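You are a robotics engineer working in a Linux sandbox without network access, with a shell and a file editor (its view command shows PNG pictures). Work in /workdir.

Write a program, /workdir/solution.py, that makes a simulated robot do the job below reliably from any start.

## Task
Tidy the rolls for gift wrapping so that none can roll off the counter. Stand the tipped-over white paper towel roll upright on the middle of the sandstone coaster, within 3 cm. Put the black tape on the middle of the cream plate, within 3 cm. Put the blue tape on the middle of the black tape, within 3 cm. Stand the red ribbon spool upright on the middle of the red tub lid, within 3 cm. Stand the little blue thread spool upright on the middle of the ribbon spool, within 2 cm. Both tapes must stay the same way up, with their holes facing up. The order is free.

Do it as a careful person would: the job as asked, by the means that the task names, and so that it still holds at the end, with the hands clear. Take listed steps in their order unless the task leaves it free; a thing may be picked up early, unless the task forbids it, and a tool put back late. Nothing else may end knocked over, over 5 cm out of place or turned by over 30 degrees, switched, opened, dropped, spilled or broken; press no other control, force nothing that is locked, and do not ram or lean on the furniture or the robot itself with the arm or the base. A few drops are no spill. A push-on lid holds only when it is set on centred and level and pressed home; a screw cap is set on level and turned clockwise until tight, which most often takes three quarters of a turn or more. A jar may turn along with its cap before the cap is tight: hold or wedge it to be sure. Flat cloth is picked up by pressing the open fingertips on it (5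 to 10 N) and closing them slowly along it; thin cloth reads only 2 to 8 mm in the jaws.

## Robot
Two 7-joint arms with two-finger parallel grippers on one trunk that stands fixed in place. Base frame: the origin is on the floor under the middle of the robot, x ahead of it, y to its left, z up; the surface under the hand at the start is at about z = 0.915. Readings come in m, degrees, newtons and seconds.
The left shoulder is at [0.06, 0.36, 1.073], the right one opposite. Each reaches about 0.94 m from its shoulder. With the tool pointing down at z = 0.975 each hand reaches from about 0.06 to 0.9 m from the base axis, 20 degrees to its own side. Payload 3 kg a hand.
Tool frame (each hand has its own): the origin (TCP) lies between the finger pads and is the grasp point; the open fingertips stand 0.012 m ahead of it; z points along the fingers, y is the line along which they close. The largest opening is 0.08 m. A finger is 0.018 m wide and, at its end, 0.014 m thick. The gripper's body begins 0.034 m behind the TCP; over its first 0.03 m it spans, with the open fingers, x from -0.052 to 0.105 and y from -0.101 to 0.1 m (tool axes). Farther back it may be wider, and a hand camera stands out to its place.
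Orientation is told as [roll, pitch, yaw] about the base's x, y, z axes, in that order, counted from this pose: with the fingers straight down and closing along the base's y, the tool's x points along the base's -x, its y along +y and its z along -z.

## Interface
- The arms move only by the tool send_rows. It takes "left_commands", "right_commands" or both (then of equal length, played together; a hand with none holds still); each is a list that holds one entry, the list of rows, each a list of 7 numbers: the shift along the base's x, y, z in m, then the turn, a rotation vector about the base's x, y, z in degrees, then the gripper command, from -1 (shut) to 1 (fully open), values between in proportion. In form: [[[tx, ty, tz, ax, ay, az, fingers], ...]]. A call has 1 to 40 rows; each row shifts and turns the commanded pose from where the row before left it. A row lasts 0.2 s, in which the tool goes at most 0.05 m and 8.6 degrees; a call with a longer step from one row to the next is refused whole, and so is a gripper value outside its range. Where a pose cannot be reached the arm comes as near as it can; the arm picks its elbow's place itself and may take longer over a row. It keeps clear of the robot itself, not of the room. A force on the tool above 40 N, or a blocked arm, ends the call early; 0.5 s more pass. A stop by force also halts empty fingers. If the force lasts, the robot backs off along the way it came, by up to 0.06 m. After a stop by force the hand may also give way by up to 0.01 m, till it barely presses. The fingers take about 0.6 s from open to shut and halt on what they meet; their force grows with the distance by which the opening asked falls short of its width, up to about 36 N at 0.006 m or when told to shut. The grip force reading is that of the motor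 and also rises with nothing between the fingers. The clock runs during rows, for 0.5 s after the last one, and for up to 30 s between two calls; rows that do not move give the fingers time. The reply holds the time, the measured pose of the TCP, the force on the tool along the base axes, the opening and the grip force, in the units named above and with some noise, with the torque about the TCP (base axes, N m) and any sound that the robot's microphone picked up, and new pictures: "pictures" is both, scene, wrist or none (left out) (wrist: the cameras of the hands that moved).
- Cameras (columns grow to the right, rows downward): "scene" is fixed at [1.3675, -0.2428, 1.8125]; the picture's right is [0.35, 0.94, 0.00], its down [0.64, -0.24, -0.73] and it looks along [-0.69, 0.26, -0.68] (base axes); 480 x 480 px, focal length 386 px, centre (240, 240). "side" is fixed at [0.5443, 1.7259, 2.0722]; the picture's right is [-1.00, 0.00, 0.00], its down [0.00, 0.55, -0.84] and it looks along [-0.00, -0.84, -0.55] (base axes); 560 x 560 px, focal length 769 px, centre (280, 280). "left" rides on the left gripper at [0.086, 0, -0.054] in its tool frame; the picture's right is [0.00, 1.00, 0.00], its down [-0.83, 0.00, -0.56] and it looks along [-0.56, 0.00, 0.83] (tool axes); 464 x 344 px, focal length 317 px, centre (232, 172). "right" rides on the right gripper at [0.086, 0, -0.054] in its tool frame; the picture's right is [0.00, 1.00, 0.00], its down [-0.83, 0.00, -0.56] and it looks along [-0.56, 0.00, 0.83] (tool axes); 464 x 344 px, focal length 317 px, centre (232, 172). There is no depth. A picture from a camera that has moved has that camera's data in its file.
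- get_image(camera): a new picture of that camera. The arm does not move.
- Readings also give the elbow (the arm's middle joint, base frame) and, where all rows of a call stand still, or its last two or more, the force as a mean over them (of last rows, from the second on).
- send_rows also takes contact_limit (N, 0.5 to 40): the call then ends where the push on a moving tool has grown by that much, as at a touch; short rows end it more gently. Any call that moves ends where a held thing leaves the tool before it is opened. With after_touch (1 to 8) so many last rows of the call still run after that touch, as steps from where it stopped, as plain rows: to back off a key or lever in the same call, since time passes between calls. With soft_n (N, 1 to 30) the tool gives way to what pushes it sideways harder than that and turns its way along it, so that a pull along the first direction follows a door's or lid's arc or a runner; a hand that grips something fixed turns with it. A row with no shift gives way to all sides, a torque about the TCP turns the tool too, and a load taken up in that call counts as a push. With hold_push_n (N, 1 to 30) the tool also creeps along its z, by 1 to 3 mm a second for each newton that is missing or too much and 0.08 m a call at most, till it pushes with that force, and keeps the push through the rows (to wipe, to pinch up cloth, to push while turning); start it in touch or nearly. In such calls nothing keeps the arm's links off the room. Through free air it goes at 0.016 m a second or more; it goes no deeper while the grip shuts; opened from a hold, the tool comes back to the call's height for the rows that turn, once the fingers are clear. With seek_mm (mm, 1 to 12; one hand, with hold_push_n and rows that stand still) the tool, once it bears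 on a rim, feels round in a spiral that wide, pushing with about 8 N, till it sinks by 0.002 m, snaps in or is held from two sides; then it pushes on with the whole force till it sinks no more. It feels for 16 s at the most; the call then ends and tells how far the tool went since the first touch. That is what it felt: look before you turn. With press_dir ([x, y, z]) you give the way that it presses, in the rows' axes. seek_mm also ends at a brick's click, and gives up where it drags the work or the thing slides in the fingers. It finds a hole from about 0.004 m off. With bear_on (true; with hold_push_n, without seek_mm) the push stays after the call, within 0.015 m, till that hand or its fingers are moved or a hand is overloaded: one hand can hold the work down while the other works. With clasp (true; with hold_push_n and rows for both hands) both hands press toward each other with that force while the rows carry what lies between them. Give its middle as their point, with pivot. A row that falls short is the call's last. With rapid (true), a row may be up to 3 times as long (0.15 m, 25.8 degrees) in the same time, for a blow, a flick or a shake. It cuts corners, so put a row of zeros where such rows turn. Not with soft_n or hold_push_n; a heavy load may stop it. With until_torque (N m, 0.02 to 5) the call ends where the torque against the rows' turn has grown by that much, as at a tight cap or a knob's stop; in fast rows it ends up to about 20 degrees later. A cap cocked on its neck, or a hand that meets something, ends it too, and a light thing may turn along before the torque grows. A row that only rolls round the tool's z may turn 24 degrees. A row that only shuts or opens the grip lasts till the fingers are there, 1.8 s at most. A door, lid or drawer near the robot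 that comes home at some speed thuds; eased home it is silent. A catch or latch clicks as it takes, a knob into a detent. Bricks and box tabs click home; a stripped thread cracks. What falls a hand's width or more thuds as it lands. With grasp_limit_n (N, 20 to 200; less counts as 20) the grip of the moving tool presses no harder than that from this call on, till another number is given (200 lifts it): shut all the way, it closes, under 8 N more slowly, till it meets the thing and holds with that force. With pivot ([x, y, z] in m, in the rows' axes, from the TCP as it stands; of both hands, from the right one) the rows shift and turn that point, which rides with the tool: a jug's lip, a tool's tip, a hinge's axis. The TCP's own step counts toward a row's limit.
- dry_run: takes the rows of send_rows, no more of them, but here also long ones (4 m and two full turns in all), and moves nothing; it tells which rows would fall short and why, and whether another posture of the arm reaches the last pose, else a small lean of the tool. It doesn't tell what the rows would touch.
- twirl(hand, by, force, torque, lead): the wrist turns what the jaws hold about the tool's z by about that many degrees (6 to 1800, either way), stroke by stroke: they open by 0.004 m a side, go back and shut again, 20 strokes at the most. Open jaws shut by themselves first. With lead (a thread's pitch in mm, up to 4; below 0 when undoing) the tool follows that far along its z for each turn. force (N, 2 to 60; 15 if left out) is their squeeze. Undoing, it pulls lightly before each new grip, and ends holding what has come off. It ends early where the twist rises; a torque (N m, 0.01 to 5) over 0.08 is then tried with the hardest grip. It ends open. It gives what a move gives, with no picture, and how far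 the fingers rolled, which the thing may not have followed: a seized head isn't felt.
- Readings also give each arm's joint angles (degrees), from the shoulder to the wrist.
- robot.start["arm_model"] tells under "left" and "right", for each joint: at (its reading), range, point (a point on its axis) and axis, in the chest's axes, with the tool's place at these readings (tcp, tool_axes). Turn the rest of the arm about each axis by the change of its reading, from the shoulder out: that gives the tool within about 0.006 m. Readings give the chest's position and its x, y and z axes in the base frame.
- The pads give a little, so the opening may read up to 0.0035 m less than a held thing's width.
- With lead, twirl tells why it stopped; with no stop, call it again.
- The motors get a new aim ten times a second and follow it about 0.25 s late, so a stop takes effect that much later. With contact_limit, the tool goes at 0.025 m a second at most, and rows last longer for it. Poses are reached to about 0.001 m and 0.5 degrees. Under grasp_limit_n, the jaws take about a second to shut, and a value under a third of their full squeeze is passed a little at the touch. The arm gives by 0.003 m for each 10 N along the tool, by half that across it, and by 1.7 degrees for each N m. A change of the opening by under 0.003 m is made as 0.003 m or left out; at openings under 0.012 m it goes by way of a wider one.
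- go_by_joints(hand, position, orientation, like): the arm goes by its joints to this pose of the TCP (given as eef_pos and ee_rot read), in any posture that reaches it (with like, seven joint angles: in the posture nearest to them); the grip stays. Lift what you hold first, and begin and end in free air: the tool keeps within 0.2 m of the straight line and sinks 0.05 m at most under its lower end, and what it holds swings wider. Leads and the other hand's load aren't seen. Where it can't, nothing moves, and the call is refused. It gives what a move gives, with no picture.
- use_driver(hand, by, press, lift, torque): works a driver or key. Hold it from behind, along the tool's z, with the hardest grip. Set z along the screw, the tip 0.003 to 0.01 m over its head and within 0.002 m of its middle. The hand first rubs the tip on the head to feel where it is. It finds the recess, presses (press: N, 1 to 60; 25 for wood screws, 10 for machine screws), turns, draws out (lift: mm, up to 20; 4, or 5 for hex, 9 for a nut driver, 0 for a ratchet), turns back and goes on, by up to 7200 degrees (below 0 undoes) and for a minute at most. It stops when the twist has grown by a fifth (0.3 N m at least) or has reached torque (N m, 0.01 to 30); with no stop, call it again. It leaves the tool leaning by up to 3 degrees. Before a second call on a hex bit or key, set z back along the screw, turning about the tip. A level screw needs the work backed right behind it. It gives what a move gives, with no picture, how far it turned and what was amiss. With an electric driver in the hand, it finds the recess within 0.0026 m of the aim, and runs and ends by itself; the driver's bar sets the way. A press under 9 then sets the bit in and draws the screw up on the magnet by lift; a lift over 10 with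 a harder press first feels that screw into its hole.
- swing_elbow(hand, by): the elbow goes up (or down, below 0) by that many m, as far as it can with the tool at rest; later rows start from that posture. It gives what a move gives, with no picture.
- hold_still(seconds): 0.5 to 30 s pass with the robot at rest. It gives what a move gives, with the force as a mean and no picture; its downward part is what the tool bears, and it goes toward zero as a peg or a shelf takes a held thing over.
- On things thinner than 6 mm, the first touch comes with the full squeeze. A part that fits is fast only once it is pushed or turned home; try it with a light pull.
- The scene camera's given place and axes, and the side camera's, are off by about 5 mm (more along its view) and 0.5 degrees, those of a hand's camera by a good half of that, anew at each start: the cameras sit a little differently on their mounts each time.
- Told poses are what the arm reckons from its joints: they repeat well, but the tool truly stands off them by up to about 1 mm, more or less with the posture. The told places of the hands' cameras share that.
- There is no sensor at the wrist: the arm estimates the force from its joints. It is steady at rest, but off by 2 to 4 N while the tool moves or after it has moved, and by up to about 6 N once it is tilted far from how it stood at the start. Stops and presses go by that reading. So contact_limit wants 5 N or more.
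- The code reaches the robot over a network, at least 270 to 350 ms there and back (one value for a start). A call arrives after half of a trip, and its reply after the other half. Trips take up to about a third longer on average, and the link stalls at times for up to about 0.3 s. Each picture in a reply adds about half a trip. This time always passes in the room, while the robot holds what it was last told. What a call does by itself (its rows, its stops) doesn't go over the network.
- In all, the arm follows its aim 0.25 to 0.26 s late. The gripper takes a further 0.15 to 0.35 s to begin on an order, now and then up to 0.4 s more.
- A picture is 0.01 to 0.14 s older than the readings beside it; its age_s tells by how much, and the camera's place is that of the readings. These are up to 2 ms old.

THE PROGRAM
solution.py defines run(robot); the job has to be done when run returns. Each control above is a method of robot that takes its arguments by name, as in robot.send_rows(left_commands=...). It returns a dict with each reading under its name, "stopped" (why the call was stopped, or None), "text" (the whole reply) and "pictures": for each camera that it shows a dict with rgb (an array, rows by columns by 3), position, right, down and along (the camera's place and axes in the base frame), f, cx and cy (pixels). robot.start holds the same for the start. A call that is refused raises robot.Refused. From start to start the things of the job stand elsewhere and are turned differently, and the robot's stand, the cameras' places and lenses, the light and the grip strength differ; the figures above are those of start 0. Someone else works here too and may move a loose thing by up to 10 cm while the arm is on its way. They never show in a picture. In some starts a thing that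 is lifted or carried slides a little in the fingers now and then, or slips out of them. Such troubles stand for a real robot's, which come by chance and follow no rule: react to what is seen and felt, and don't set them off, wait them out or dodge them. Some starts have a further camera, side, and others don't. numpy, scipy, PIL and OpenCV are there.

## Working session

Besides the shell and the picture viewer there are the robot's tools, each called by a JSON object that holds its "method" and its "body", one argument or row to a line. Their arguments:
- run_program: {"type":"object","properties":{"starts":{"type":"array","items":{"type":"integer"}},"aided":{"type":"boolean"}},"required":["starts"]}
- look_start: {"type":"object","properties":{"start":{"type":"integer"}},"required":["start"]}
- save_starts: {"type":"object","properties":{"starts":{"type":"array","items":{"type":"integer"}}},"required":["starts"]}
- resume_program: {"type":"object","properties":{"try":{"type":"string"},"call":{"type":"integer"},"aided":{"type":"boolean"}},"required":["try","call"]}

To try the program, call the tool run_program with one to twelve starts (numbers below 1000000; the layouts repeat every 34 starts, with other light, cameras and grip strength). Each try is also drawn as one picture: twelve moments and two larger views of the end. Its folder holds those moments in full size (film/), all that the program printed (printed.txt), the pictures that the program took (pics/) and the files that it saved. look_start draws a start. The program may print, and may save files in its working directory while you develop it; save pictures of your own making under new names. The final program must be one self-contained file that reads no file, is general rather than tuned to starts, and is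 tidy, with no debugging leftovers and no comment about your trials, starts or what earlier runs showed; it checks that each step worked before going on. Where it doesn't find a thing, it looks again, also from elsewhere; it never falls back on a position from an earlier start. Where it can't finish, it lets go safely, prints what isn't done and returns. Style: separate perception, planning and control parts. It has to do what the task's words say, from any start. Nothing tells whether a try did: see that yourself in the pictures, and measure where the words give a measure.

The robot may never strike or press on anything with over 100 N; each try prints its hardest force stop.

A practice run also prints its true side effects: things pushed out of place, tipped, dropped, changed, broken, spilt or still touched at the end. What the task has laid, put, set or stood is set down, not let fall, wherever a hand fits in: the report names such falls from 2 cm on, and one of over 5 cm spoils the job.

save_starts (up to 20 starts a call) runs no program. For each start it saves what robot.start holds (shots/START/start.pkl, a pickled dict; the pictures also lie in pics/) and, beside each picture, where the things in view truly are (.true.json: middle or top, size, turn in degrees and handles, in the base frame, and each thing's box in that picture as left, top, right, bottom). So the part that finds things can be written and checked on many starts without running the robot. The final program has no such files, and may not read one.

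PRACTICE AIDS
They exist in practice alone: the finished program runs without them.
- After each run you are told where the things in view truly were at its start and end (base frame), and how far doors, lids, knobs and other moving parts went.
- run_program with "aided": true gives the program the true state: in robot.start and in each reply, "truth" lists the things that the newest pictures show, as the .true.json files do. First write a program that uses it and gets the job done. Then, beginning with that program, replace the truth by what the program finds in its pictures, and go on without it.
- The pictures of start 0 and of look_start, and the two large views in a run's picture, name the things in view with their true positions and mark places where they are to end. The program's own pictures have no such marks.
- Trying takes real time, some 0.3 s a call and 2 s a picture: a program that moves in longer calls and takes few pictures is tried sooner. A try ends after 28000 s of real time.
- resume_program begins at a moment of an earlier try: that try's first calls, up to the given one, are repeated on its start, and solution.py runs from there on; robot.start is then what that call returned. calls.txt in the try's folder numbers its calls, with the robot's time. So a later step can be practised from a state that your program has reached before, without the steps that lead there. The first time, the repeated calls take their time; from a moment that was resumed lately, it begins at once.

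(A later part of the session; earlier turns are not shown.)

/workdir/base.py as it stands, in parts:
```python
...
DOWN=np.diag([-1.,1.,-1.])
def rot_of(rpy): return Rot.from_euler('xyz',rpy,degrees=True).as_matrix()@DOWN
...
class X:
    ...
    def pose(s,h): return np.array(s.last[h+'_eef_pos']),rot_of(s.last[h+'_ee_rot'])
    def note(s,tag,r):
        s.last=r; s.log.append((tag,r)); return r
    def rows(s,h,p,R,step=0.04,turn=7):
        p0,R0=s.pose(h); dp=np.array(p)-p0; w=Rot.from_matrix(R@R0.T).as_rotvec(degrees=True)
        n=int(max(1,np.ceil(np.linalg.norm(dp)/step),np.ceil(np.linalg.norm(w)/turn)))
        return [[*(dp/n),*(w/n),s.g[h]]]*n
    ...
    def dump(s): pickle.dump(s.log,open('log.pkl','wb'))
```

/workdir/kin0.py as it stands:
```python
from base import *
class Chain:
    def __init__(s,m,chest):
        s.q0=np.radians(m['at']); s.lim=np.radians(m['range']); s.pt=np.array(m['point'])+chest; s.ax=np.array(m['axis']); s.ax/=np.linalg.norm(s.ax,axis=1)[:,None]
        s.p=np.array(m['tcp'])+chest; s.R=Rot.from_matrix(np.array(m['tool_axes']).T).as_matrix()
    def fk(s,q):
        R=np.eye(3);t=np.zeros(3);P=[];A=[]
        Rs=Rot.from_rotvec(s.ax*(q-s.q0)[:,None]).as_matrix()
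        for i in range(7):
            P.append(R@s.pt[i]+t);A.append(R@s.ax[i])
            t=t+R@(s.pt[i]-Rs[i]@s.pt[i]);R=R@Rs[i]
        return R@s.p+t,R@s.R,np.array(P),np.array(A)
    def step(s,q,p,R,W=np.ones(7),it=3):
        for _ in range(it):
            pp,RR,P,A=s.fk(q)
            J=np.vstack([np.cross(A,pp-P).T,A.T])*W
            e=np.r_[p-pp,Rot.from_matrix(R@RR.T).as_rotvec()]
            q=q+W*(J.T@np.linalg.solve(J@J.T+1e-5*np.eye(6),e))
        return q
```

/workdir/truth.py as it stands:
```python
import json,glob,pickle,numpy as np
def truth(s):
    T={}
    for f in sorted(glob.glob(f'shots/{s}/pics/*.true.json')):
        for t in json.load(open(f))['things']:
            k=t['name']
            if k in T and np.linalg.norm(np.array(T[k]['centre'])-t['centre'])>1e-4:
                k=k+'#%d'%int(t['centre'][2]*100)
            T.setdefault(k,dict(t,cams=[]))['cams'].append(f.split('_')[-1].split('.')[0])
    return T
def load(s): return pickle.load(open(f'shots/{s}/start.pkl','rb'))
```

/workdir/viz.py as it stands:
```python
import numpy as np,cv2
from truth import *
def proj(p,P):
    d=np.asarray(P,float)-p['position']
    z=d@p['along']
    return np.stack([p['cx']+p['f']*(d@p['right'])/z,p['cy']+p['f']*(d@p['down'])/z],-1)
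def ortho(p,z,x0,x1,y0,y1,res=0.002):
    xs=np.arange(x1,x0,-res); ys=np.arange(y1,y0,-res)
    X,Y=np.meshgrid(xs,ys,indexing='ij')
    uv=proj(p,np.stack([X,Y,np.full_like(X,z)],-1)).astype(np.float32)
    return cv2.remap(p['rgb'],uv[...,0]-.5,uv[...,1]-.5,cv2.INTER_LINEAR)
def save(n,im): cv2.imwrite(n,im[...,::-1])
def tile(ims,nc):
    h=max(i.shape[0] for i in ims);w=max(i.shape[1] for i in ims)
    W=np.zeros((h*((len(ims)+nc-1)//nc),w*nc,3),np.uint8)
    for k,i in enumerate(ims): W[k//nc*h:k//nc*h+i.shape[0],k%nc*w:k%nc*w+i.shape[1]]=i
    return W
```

```bash
cd /workdir; d=$(ls -d runs/* | tail -1); echo $d; grep -v -E '^(chest|left_elbow|right_elbow|left_joint|right_joint|left_ee|right_ee|time_s)' $d/printed.txt | cut -c1-330
```

```text
runs/004_start0
duct tape pre right t 2.3 err [-0.0003  0.001  -0.0002] [ 0.1 -0.1  0. ] q [27.5, -32.5, 6.7, 151.2, 4.1, 61.1, 31.2] F [-1.2, -1.5, -0.6] w 0.0602 0.1 None
duct tape near right t 3.9 err [-0.0002 -0.0012  0.0004] [0.  0.1 0. ] q [27.0, -24.1, 7.8, 159.0, 4.5, 45.1, 31.0] F [-1.6, -0.8, 0.0] w 0.0602 0.1 None
duct tape at right t 6.0 err [ 0.0004 -0.0002 -0.0001] [0. 0. 0.] q [26.8, -19.6, 8.4, 160.6, 4.5, 39.0, 31.2] F [-1.2, -0.6, -0.9] w 0.0602 0.0 None
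    duct tape [0.361, -0.105, 0.939] 0 157.0
grip right t 7.9 F [-1.8, -0.4, -0.5] w 0.0195 36.0 None
    duct tape [0.361, -0.106, 0.939] 0 158.0
duct tape lift right t 9.3 err [-0.0006  0.0003 -0.    ] [-0.2  0.1  0. ] q [26.9, -25.9, 8.1, 157.8, 4.6, 48.1, 31.2] F [-0.7, -1.1, -3.4] w 0.0195 35.7 None
    duct tape [0.36, -0.106, 0.984] 0 158.0
left_force: [-1.2, 0.3, -0.9]
left_mean force: [-1.33, 0.32, -0.89]
left_ft_torque: [0.01, -0.17, 0.01]
left_grip_width: 0.08
left_grasp_force: 0.1
right_force: [-0.9, -1.1, -3.0]
right_mean force: [-0.82, -1.02, -2.99]
right_ft_torque: [-0.07, -0.2, -0.17]
right_grip_width: 0.0195
right_grasp_force: 35.9
duct tape carry right t 13.2 err [0.0002 0.0004 0.0001] [ 0.2 -0.2 -0.1] q [30.9, 0.7, 19.7, 130.8, -0.3, 48.2, 50.9] F [-2.4, -1.8, -1.7] w 0.0195 36.0 None
    duct tape [0.389, 0.087, 0.984] 0 157.0
duct tape low right t 14.4 err [0.0006 0.0002 0.0001] [-0.2 -0.1  0.2] q [30.9, 3.3, 19.7, 131.8, -1.8, 45.1, 51.6] F [-0.9, 1.5, -3.2] w 0.0195 36.2 None
    duct tape [0.389, 0.087, 0.959] 0 158.0
duct tape set right t 16.8 err [-0.0002  0.      0.0135] [-0.2 -0.1  0.2] q [31.0, 4.7, 19.6, 132.4, -2.5, 43.2, 52.2] F [-2.1, -1.3, -2.3] w 0.0195 36.6 stopped in row 7 (right hand): the force on the tool changed by as much as was asked; the commanded pose now lies on the row's line, as far along as the tool got
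    duct tape [0.388, 0.086, 0.946] 0 158.0
left_force: [-2.0, 0.1, -1.1]
left_ft_torque: [0.1, -0.23, 0.04]
left_grip_width: 0.08
left_grasp_force: 0.0
right_force: [-2.1, -1.3, -2.3]
right_ft_torque: [0.2, -0.36, 0.0]
right_grip_width: 0.0195
right_grasp_force: 36.6
right joints allow a turn about the tool's z of: [60.0, -260.0]
stopped in row 7 (right hand): the force on the tool changed by as much as was asked; the commanded pose now lies on the row's line, as far along as the tool got
grip right t 18.4 F [-2.5, -0.7, -1.4] w 0.0595 0.1 None
    duct tape [0.388, 0.087, 0.946] 0 158.0
duct tape away right t 20.0 err [-0.0006 -0.0005  0.0002] [ 0.1  0.1 -0.3] q [30.4, -5.5, 19.6, 124.9, 2.3, 60.2, 49.1] F [-2.6, -0.8, -1.5] w 0.0595 0.1 None
    duct tape [0.388, 0.087, 0.946] 0 158.0
park right t 24.0 err [ 0.0011  0.0012 -0.0003] [-0.   0.3  0.3] q [20.0, -35.0, -6.3, 117.8, -3.6, 97.2, 14.1] F [-0.9, 0.9, -1.6] w 0.0595 0.0 None
masking tape pre left t 25.6 err [ 0.0003 -0.0004  0.0007] [0.  0.1 0. ] q [-0.7, -9.5, -2.8, 132.5, -0.5, 57.2, -3.3] F [-1.1, -1.4, -0.4] w 0.0602 0.1 None
masking tape near left t 27.2 err [ 0.0007 -0.0001 -0.0004] [0. 0. 0.] q [-0.7, -1.7, -2.9, 138.6, -0.1, 43.2, -3.6] F [-2.4, 1.2, -0.9] w 0.0602 0.0 None
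masking tape at left t 29.4 err [-0.0006  0.0003  0.0002] [0. 0. 0.] q [-0.8, 1.5, -2.9, 139.9, 0.2, 38.7, -3.9] F [-1.4, 0.1, -0.5] w 0.0602 0.2 None
    masking tape [0.482, 0.305, 0.927] 0 25.0
grip left t 31.4 F [-1.5, 0.5, -0.6] w 0.0 28.0 None
    masking tape [0.482, 0.305, 0.927] 0 25.0
masking tape lift left t 33.0 err [-0.0005 -0.0005  0.0002] [0. 0. 0.] q [-0.8, -8.1, -2.8, 134.8, -0.5, 53.2, -3.3] F [-1.1, 0.5, -0.6] w 0.0 28.2 None
    masking tape [0.482, 0.305, 0.927] 0 25.0
left_force: [-1.3, 0.7, -0.4]
left_mean force: [-1.35, 0.69, -0.33]
left_ft_torque: [-0.03, -0.14, -0.04]
left_grip_width: 0.0
left_grasp_force: 28.0
right_force: [-0.8, -0.7, -0.5]
right_mean force: [-0.7, -0.64, -0.5]
right_ft_torque: [0.06, -0.09, -0.02]
right_grip_width: 0.0595
right_grasp_force: 0.0
masking tape carry left t 37.3 err [0.0005 0.0004 0.0002] [ 0.1 -0.1  0. ] q [15.5, -24.1, 18.8, 149.3, 9.2, 54.0, 27.3] F [-0.8, -0.6, -0.2] w 0.0 28.1 None
    masking tape [0.482, 0.305, 0.927] 0 25.0
masking tape low left t 38.5 err [ 0.0005  0.0002 -0.0001] [0.  0.1 0. ] q [15.4, -21.6, 19.3, 151.3, 9.2, 49.7, 27.4] F [-1.9, 0.7, 0.0] w 0.0 27.8 None
    masking tape [0.482, 0.305, 0.927] 0 25.0
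masking tape set left t 41.3 err [-0.0001  0.0003  0.0069] [0.  0.1 0. ] q [15.3, -19.5, 19.8, 152.8, 9.1, 46.0, 27.7] F [-1.0, 0.0, -0.4] w 0.0 27.8 stopped in row 9 (left hand): the force on the tool changed by as much as was asked; the commanded pose now lies on the row's line, as far along as the tool got
    masking tape [0.482, 0.305, 0.927] 0 25.0
left_force: [-1.0, 0.0, -0.4]
left_ft_torque: [0.06, -0.1, 0.01]
left_grip_width: 0.0
left_grasp_force: 27.8
right_force: [-1.4, -1.4, -1.4]
right_ft_torque: [0.11, -0.18, -0.08]
right_grip_width: 0.0595
right_grasp_force: 0.0
left joints allow a turn about the tool's z of: [250.0, -130.0]
stopped in row 9 (left hand): the force on the tool changed by as much as was asked; the commanded pose now lies on the row's line, as far along as the tool got
grip left t 42.9 F [-1.0, -0.2, -0.5] w 0.0602 0.1 None
    masking tape [0.482, 0.305, 0.927] 0 25.0
masking tape away left t 44.8 err [-0.0004 -0.0001  0.    ] [0. 0. 0.] q [15.6, -29.2, 16.9, 141.2, 8.9, 67.2, 26.9] F [-0.7, 0.6, -1.7] w 0.0602 0.1 None
    masking tape [0.482, 0.305, 0.927] 0 25.0
park left t 46.8 err [ 0.0005 -0.0002  0.0005] [-0.2  0.  -0.1] q [8.6, -38.8, 0.9, 135.6, 0.8, 83.1, 9.1] F [-1.0, -0.1, -1.4] w 0.0602 0.1 None
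ribbon spool pre left t 49.7 err [-0.0001  0.0002  0.0001] [ 0.  -0.   0.3] q [-7.2, -49.0, 28.3, 161.2, 2.1, 58.3, 72.6] F [-0.7, -0.5, 0.0] w 0.08 0.0 None
ribbon spool near left t 51.3 err [-0.001  -0.0006 -0.    ] [-0.  -0.1  0.1] q [-9.0, -39.7, 34.6, 169.3, 2.4, 41.3, 78.0] F [0.5, 0.4, -0.3] w 0.08 0.1 None
ribbon spool at left t 53.5 err [ 0.0006  0.0001 -0.0004] [-0.1  0.   0. ] q [-11.8, -34.5, 37.9, 170.8, 1.1, 34.5, 80.6] F [0.1, -0.6, 0.4] w 0.08 0.1 None
    ribbon spool [0.376, 0.29, 0.935] 0 -176.0
grip left t 55.6 F [0.1, 0.3, -0.1] w 0.0598 35.3 None
    ribbon spool [0.377, 0.29, 0.935] 0 -176.0
ribbon spool lift left t 57.4 err [-0.0004  0.0003 -0.0006] [-0.1  0.5  0. ] q [-7.2, -49.9, 27.0, 158.6, 1.7, 62.0, 71.3] F [-1.6, 0.9, -1.9] w 0.0598 35.9 None
    ribbon spool [0.375, 0.29, 1.076] 0 -175.0
left_force: [-1.7, 0.5, -1.8]
left_mean force: [-1.73, 0.48, -1.73]
left_ft_torque: [0.13, -0.38, 0.04]
left_grip_width: 0.0598
left_grasp_force: 36.5
right_force: [-0.5, -0.1, -0.7]
right_mean force: [-0.46, -0.04, -0.78]
right_ft_torque: [-0.01, -0.07, -0.12]
right_grip_width: 0.0595
right_grasp_force: 0.0
ribbon spool carry left t 63.2 err [ 0.0001  0.     -0.0013] [-0.3 -0.5  0.1] q [-23.8, 31.9, 13.2, 78.6, -9.1, 49.9, 6.0] F [-1.3, 0.2, -0.7] w 0.0598 36.0 None
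    ribbon spool [0.816, 0.546, 1.075] 1 140.0
ribbon spool low left t 64.5 err [ 0.0001 -0.0009  0.0008] [-0.2  0.   0. ] q [-23.4, 32.9, 12.7, 80.2, -9.6, 47.9, 6.4] F [-2.7, 1.3, -1.6] w 0.0598 36.0 None
    ribbon spool [0.815, 0.545, 1.052] 0 140.0
ribbon spool set left t 67.0 err [ 0.0004 -0.0004  0.0137] [0.  0.2 0. ] q [-23.1, 33.7, 12.3, 80.8, -10.0, 46.6, 6.6] F [-1.0, 2.0, 0.1] w 0.0598 35.3 stopped in row 7 (left hand): the force on the tool changed by as much as was asked; the commanded pose now lies on the row's line, as far along as the tool got
    ribbon spool [0.816, 0.546, 1.038] 0 140.0
left_force: [-1.0, 2.0, 0.1]
left_ft_torque: [-0.28, -0.25, 0.08]
left_grip_width: 0.0598
left_grasp_force: 35.3
right_force: [-1.7, -0.7, -0.9]
right_ft_torque: [0.1, -0.22, -0.13]
right_grip_width: 0.0595
right_grasp_force: 0.0
left joints allow a turn about the tool's z of: [230.0, -120.0]
stopped in row 7 (left hand): the force on the tool changed by as much as was asked; the commanded pose now lies on the row's line, as far along as the tool got
grip left t 68.6 F [-0.9, 1.9, -0.5] w 0.08 0.1 None
    ribbon spool [0.816, 0.546, 1.038] 0 140.0
ribbon spool away left t 70.2 err [-0.0006  0.0002 -0.0004] [ 0.2 -0.1  0.1] q [-22.2, 31.1, 12.4, 67.8, -8.4, 61.7, 5.0] F [-1.4, 1.2, -0.3] w 0.08 0.1 None
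    ribbon spool [0.816, 0.546, 1.038] 0 140.0
thread spool pre left t 72.5 err [0.0002 0.0004 0.    ] [ 0.  -0.1 -0.3] q [-25.6, -3.1, 12.9, 131.2, -0.1, 31.7, 2.2] F [-0.4, 0.6, -0.4] w 0.0598 0.1 None
thread spool near left t 74.1 err [ 0.0005 -0.0002  0.0007] [0.  0.2 0.1] q [-24.9, 6.0, 11.9, 135.2, -5.9, 19.2, 7.1] F [-2.4, 0.0, -0.8] w 0.0598 0.0 None
thread spool at left t 76.3 err [-0.0008 -0.0002 -0.0003] [-0.1 -0.2  0.1] q [-24.3, 9.7, 10.8, 136.2, -8.2, 14.2, 8.8] F [-1.7, 1.1, -0.5] w 0.0598 0.0 None
    thread spool [0.618, 0.486, 0.931] 0 126.0
grip left t 78.1 F [-1.6, 1.1, -0.4] w 0.025 36.1 None
    thread spool [0.618, 0.486, 0.931] 0 126.0
thread spool lift left t 80.1 err [ 0.      0.0004 -0.0001] [0.1 0.1 0. ] q [-24.4, -7.3, 11.5, 126.0, 0.9, 41.2, 1.7] F [-1.5, 0.2, -1.6] w 0.025 35.5 None
    thread spool [0.618, 0.487, 1.114] 0 126.0
left_force: [-1.5, 0.3, -1.4]
left_mean force: [-1.51, 0.25, -1.31]
left_ft_torque: [-0.03, -0.3, 0.05]
left_grip_width: 0.025
left_grasp_force: 35.7
right_force: [-2.2, -2.1, -1.9]
right_mean force: [-2.17, -2.08, -1.91]
right_ft_torque: [0.14, -0.25, -0.05]
right_grip_width: 0.0595
right_grasp_force: 0.0
thread spool carry left t 84.1 err [ 0.0007  0.     -0.0006] [0.1 0.  0. ] q [-23.4, 31.6, 13.4, 73.8, -9.4, 55.6, 5.8] F [-1.7, -0.2, -1.2] w 0.025 36.0 None
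    thread spool [0.817, 0.546, 1.114] 0 126.0
thread spool low left t 85.3 err [-0.0001 -0.0006  0.0014] [ 0.1 -0.1  0. ] q [-23.5, 31.8, 13.2, 76.8, -9.5, 52.2, 6.0] F [-1.9, 0.8, -0.2] w 0.025 36.1 None
    thread spool [0.816, 0.546, 1.091] 0 126.0
thread spool set left t 88.0 err [0.0005 0.0001 0.0115] [0.1 0.  0. ] q [-23.4, 32.4, 12.9, 78.2, -9.6, 50.3, 6.1] F [-0.8, 0.5, 0.4] w 0.025 35.9 stopped in row 8 (left hand): the force on the tool changed by as much as was asked; the commanded pose now lies on the row's line, as far along as the tool got
    thread spool [0.817, 0.547, 1.074] 0 126.0
left_force: [-0.8, 0.5, 0.4]
left_ft_torque: [0.03, -0.21, 0.11]
left_grip_width: 0.025
left_grasp_force: 35.9
right_force: [-1.2, -3.3, -0.9]
right_ft_torque: [0.26, -0.24, 0.0]
right_grip_width: 0.0595
right_grasp_force: 0.0
left joints allow a turn about the tool's z of: [230.0, -120.0]
stopped in row 8 (left hand): the force on the tool changed by as much as was asked; the commanded pose now lies on the row's line, as far along as the tool got
grip left t 89.6 F [-1.0, 0.3, -0.1] w 0.0598 0.1 None
    thread spool [0.817, 0.547, 1.074] 0 126.0
thread spool away left t 91.4 err [-0.0007  0.0003 -0.0006] [-0.   0.1 -0. ] q [-21.8, 32.5, 12.7, 60.4, -8.4, 67.9, 4.6] F [-1.8, 1.0, -2.0] w 0.0598 0.1 None
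    thread spool [0.817, 0.547, 1.074] 0 126.0
park left t 95.5 err [ 0.0015 -0.0005  0.0011] [-0.4  0.  -0.3] q [-23.7, -36.1, 10.6, 118.0, 6.7, 97.7, -14.4] F [-1.7, 1.0, -0.4] w 0.0598 0.0 None
turn right t 99.6 err [-0.001  -0.0009 -0.0004] [ 0.1  0.2 -0.2] q [27.6, -1.3, -27.3, 86.0, -0.4, 95.3, -79.5] F [-1.3, -0.6, -0.8] w 0.0595 0.1 None
turn right t 103.0 err [-0.0003 -0.0003 -0.0003] [ 0.3 -0.1  0.4] q [20.5, 12.2, -23.2, 86.1, 4.2, 77.7, -169.1] F [-0.4, -0.7, -0.5] w 0.0595 0.1 None
pre right t 105.2 err [0.0004 0.0004 0.    ] [ 0.   0.1 -0.2] q [15.3, 36.0, -22.4, 75.1, 13.1, 66.6, -173.2] F [-1.1, -1.0, -1.2] w 0.0595 0.2 None
at right t 108.9 err [ 0.0004 -0.0006  0.0233] [ 0.   0.1 -0.2] q [16.0, 38.7, -22.7, 79.5, 14.9, 60.0, -174.3] F [-2.0, -2.3, 0.1] w 0.0598 0.2 stopped in row 3 (right hand): the force on the tool changed by as much as was asked; the commanded pose now lies on the row's line, as far along as the tool got
    paper towel roll [0.819, -0.378, 0.951] 90 76.0
grip right t 110.9 F [-1.7, 1.0, 3.3] w 0.0 26.9 stopped in row 1 (right hand): the held thing left the tool; the commanded pose is now the measured one
    paper towel roll [0.818, -0.38, 0.946] 90 75.0
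lift right t 112.1 err [-0.0006 -0.0002 -0.0017] [-0.3  0.1 -0. ] q [16.0, 37.1, -22.7, 78.4, 13.7, 62.5, -173.8] F [-1.5, -0.5, -0.6] w 0.0 26.6 None
    paper towel roll [0.817, -0.383, 0.95] 90 76.0
left_force: [-1.0, -0.1, -1.7]
left_mean force: [-1.1, -0.05, -1.54]
left_ft_torque: [0.03, -0.18, 0.0]
left_grip_width: 0.0598
left_grasp_force: 0.0
right_force: [-1.4, -0.5, 0.0]
right_mean force: [-1.39, -0.5, -0.07]
right_ft_torque: [-0.01, -0.26, -0.1]
right_grip_width: 0.0
right_grasp_force: 27.4
lift right t 116.5 err [ 0.0015  0.0011 -0.0006] [ 0.2  0.  -0.1] q [20.8, 13.4, -22.6, 83.2, 4.3, 79.5, -167.6] F [0.3, -2.5, -1.0] w 0.0 26.7 None
    paper towel roll [0.816, -0.385, 0.951] 90 76.0
every row is in reach
```

```bash
cd /workdir; ls -la --time-style=full-iso runs/004_start0 runs/004_start0/pics | cut -c30-| sed -n '1,14p;100,120p'; python3 -c "
from viz import *
L=pickle.load(open('runs/004_start0/log.pkl','rb'))
ims=[]
for t,r in L[:20]:
  print(t,r['time_s'],r['left_eef_pos'],[x['centre'] for x in r.get('truth',[]) if x['name']=='masking tape'])
for t,r in L[1:]:
  for c,p in r['pictures'].items():
    im=p['rgb'].copy(); cv2.putText(im,t+' '+c,(5,20),0,0.7,(255,255,0),2); ims.append(im[:344,:464])
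print(len(ims))
sel=[0,1,3,5,6,9,10,11,20,21,23,25,26,29,30,31,32,33,35,39]
save('/tmp/a.png',tile([ims[i] for i in sel],4));save('/tmp/b.png',tile(ims[40:],4))
"
```

```text
4096 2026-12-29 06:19:23.333341228 +0000 .
4096 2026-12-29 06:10:30.497315755 +0000 ..
1117 1970-01-01 00:00:00.000000000 +0000 calls.txt
4096 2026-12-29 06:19:23.309341226 +0000 film
3806 1970-01-01 00:00:00.000000000 +0000 film.png
4121 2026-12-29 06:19:05.777340388 +0000 log.pkl
4096 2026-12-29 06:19:03.979208719 +0000 pics
6941 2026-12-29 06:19:05.762834507 +0000 printed.txt
4586 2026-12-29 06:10:30.503291241 +0000 solution.py



80 1970-01-01 00:00:00.000000000 +0000 058_left.png
98 1970-01-01 00:00:00.000000000 +0000 060_left.json
45 1970-01-01 00:00:00.000000000 +0000 060_left.png
97 1970-01-01 00:00:00.000000000 +0000 061_left.json
21 1970-01-01 00:00:00.000000000 +0000 061_left.png
01 1970-01-01 00:00:00.000000000 +0000 065_right.json
61 1970-01-01 00:00:00.000000000 +0000 065_right.png
01 1970-01-01 00:00:00.000000000 +0000 067_right.json
65 1970-01-01 00:00:00.000000000 +0000 067_right.png
03 1970-01-01 00:00:00.000000000 +0000 068_right.json
76 1970-01-01 00:00:00.000000000 +0000 068_right.png
98 1970-01-01 00:00:00.000000000 +0000 070_right.json
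42 1970-01-01 00:00:00.000000000 +0000 070_right.png
99 1970-01-01 00:00:00.000000000 +0000 071_right.json
25 1970-01-01 00:00:00.000000000 +0000 071_right.png
03 1970-01-01 00:00:00.000000000 +0000 073_right.json
12 1970-01-01 00:00:00.000000000 +0000 073_right.png
97 1970-01-01 00:00:00.000000000 +0000 073_scene.json
03 1970-01-01 00:00:00.000000000 +0000 073_scene.png
start 0.0 [0.4655, 0.4076, 1.1758] [[0.542, 0.344, 0.927]]
duct tape pre 2.3 [0.4655, 0.4078, 1.1756] [[0.542, 0.344, 0.927]]
duct tape near 3.9 [0.4652, 0.4075, 1.1759] [[0.542, 0.344, 0.927]]
duct tape at 6.0 [0.4654, 0.4076, 1.1759] [[0.542, 0.344, 0.927]]
grip 7.9 [0.4655, 0.4076, 1.1758] [[0.542, 0.344, 0.927]]
duct tape lift 9.3 [0.4657, 0.4077, 1.1757] [[0.542, 0.344, 0.927]]
duct tape carry 13.2 [0.4655, 0.4079, 1.1758] [[0.542, 0.344, 0.927]]
duct tape low 14.4 [0.4655, 0.4076, 1.1758] [[0.542, 0.344, 0.927]]
duct tape set 16.8 [0.4655, 0.4077, 1.1758] [[0.542, 0.344, 0.927]]
grip 18.4 [0.4654, 0.4076, 1.1758] [[0.542, 0.344, 0.927]]
duct tape away 20.0 [0.4655, 0.4076, 1.1758] [[0.542, 0.344, 0.927]]
park 24.0 [0.4654, 0.4076, 1.1759] [[0.542, 0.344, 0.927]]
masking tape pre 25.6 [0.5423, 0.3906, 1.0517] [[0.542, 0.344, 0.927]]
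masking tape near 27.2 [0.5427, 0.3909, 0.9606] [[0.493, 0.312, 0.927]]
masking tape at 29.4 [0.5414, 0.3913, 0.9312] [[0.482, 0.305, 0.927]]
grip 31.4 [0.5413, 0.3914, 0.9307] [[0.482, 0.305, 0.927]]
masking tape lift 33.0 [0.5415, 0.3905, 1.0267] [[0.482, 0.305, 0.927]]
masking tape carry 37.3 [0.3885, 0.1344, 1.0267] [[0.482, 0.305, 0.927]]
masking tape low 38.5 [0.3885, 0.1342, 1.0014] [[0.482, 0.305, 0.927]]
masking tape set 41.3 [0.3879, 0.1343, 0.9814] [[0.482, 0.305, 0.927]]
47
```

View /tmp/a.png

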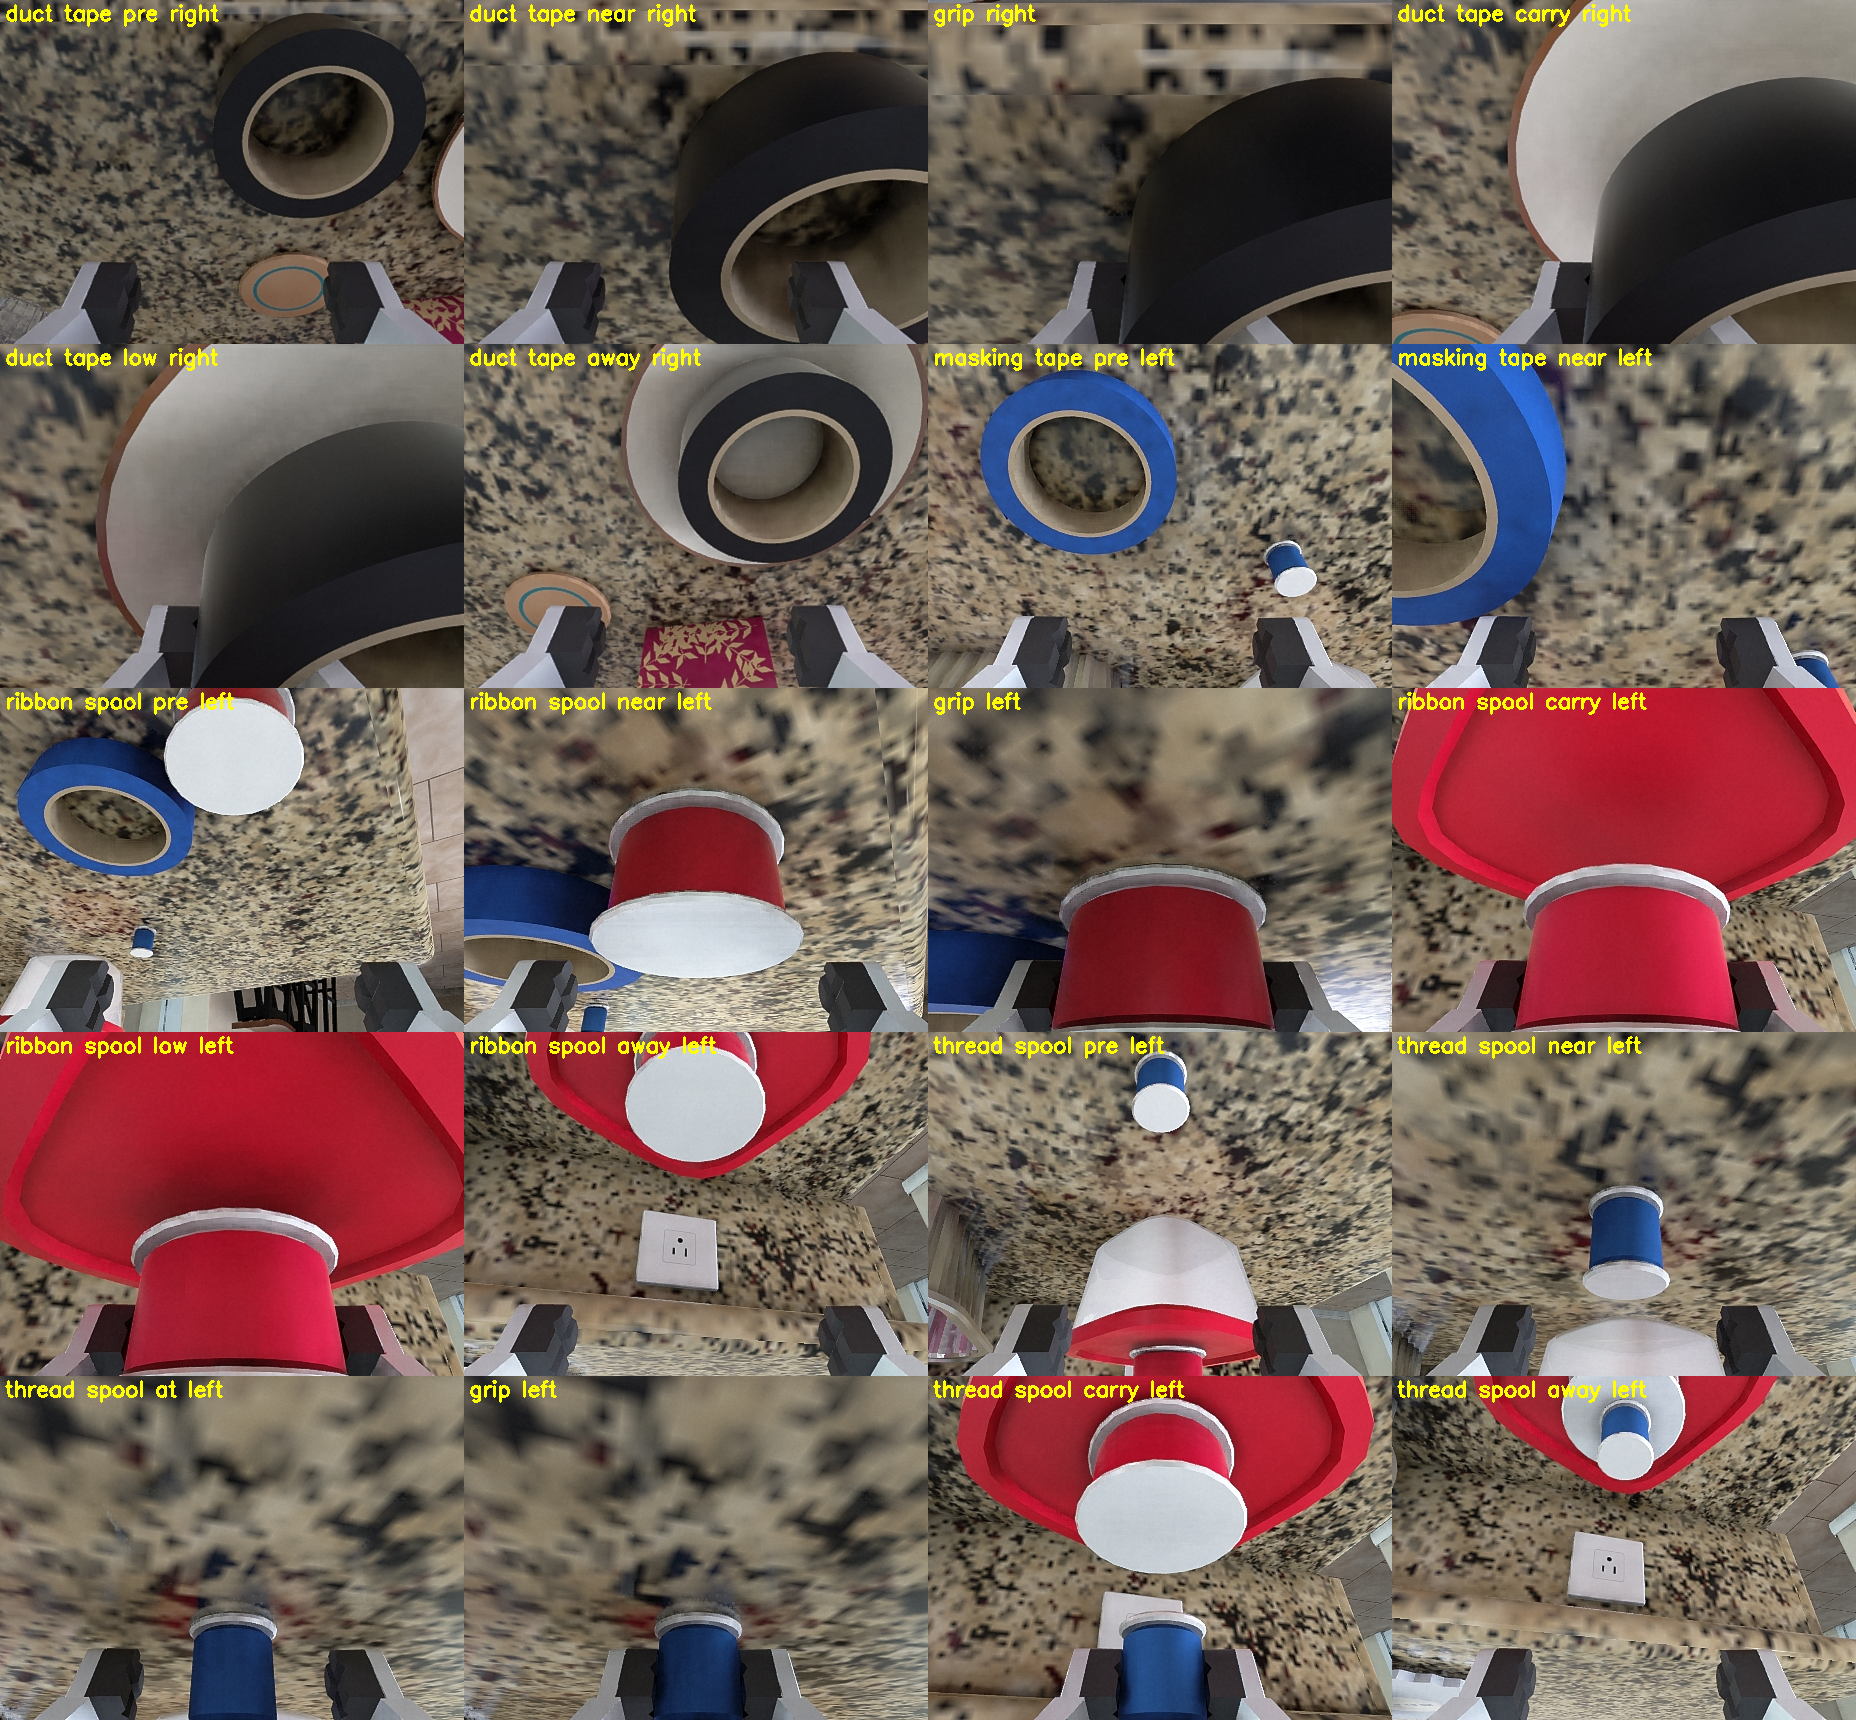

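```bash
cd /workdir; cat > sv.py <<'E'
from kin0 import *
from truth import *
np.set_printoptions(precision=2,suppress=True,linewidth=200)
SV=[(0.38,0.21,1.40,20,-20),(0.36,0.50,1.40,15,25),(0.50,0.62,1.34,0,-35),(0.64,0.46,1.30,5,10),(0.58,0.24,1.33,0,50),(0.56,0.40,1.32,10,-80)]
if __name__=='__main__':
 st=load(0)
 for h,sg in [('right',-1),('left',1)]:
  c=Chain(st['arm_model'][h],np.array([0,0,1.073]));q=c.q0
  for x,y,z,pi,ya in SV:
    p0,R0,_,_=c.fk(q);p1=np.array([x,sg*y,z]);R1=rot_of([0,pi,sg*ya])
    w=Rot.from_matrix(R1@R0.T).as_rotvec()
    for f in np.linspace(0,1,30): q=c.step(q,p0+(p1-p0)*f,Rot.from_rotvec(w*f).as_matrix()@R0)
    cam=p1+R1@[0.086,0,-0.054];al=R1@[-0.56,0,0.83]
    print(h,np.degrees(q).round(),cam,cam+al*(0.915-cam[2])/al[2])
E
python3 sv.py; cat base.py > solution.py; cat >> solution.py <<'E'
import time
SV=[(0.38,0.21,1.40,20,-20),(0.36,0.50,1.40,15,25),(0.50,0.62,1.34,0,-35),(0.64,0.46,1.30,5,10),(0.58,0.24,1.33,0,50),(0.56,0.40,1.32,10,-80)]
def both(x,PL,PR,tag,**k):
    t=time.time()
    n=max(len(x.rows('left',*PL,step=0.045,turn=8)),len(x.rows('right',*PR,step=0.045,turn=8)))
    cmd={}
    for h,P in (('left',PL),('right',PR)):
        r=x.rows(h,*P); tot=np.sum(r,0)[:6]
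        cmd[h+'_commands']=[[[*(tot/n),1]]*n]
    r=x.note(tag,x.r.send_rows(**cmd,**k)); print(tag,n,r['time_s'],r['stopped'],'wall',time.time()-t,time.time())
def run(robot):
    x=X(robot)
    try:
        up=lambda h:(np.r_[x.pose(h)[0][:2]-[0.03,0],1.32],DOWN)
        both(x,up('left'),up('right'),'up')
        for a,b,c,pi,ya in SV:
            both(x,([a,b,c],rot_of([0,pi,ya])),([a,-b,c],rot_of([0,pi,-ya])),'survey',pictures='wrist')
    finally:
        x.dump()
E
```

```text
right [ 23. -11.   0.  78.   2. 133.   5.] [ 0.32 -0.23  1.48] [ 0.45 -0.18  0.92]
right [  6. -21. -21.  86.  -5. 128.   9.] [ 0.3  -0.47  1.47] [ 0.47 -0.55  0.92]
right [ 11.  -5. -39.  83.  -3. 101. -63.] [ 0.43 -0.67  1.39] [ 0.69 -0.48  0.92]
right [ 16.  17. -34.  64.   9. 107.  -5.] [ 0.56 -0.45  1.36] [ 0.8  -0.49  0.92]
right [ 37.  -0. -24.  80.  -0. 100.  63.] [ 0.52 -0.17  1.38] [ 0.73 -0.42  0.92]
right [ 34.  -7. -31.  89. -14. 100. -79.] [ 0.55 -0.47  1.39] [ 0.58 -0.27  0.92]
left [  9. -12.  12.  78.   3. 133.   2.] [0.32 0.23 1.48] [0.45 0.18 0.92]
left [ -9. -19. -11.  86.  -3. 128.   4.] [0.3  0.47 1.47] [0.47 0.55 0.92]
left [ -5.  -4. -24.  83.  -2. 101. -64.] [0.43 0.67 1.39] [0.69 0.48 0.92]
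left [  3.  15. -17.  65.   4. 106.  -2.] [0.56 0.45 1.36] [0.8  0.49 0.92]
left [ 20.  -0.  -7.  80.  -0. 100.  63.] [0.52 0.17 1.38] [0.73 0.42 0.92]
left [ 15.  -6. -14.  89. -12.  99. -80.] [0.55 0.47 1.39] [0.58 0.27 0.92]
```

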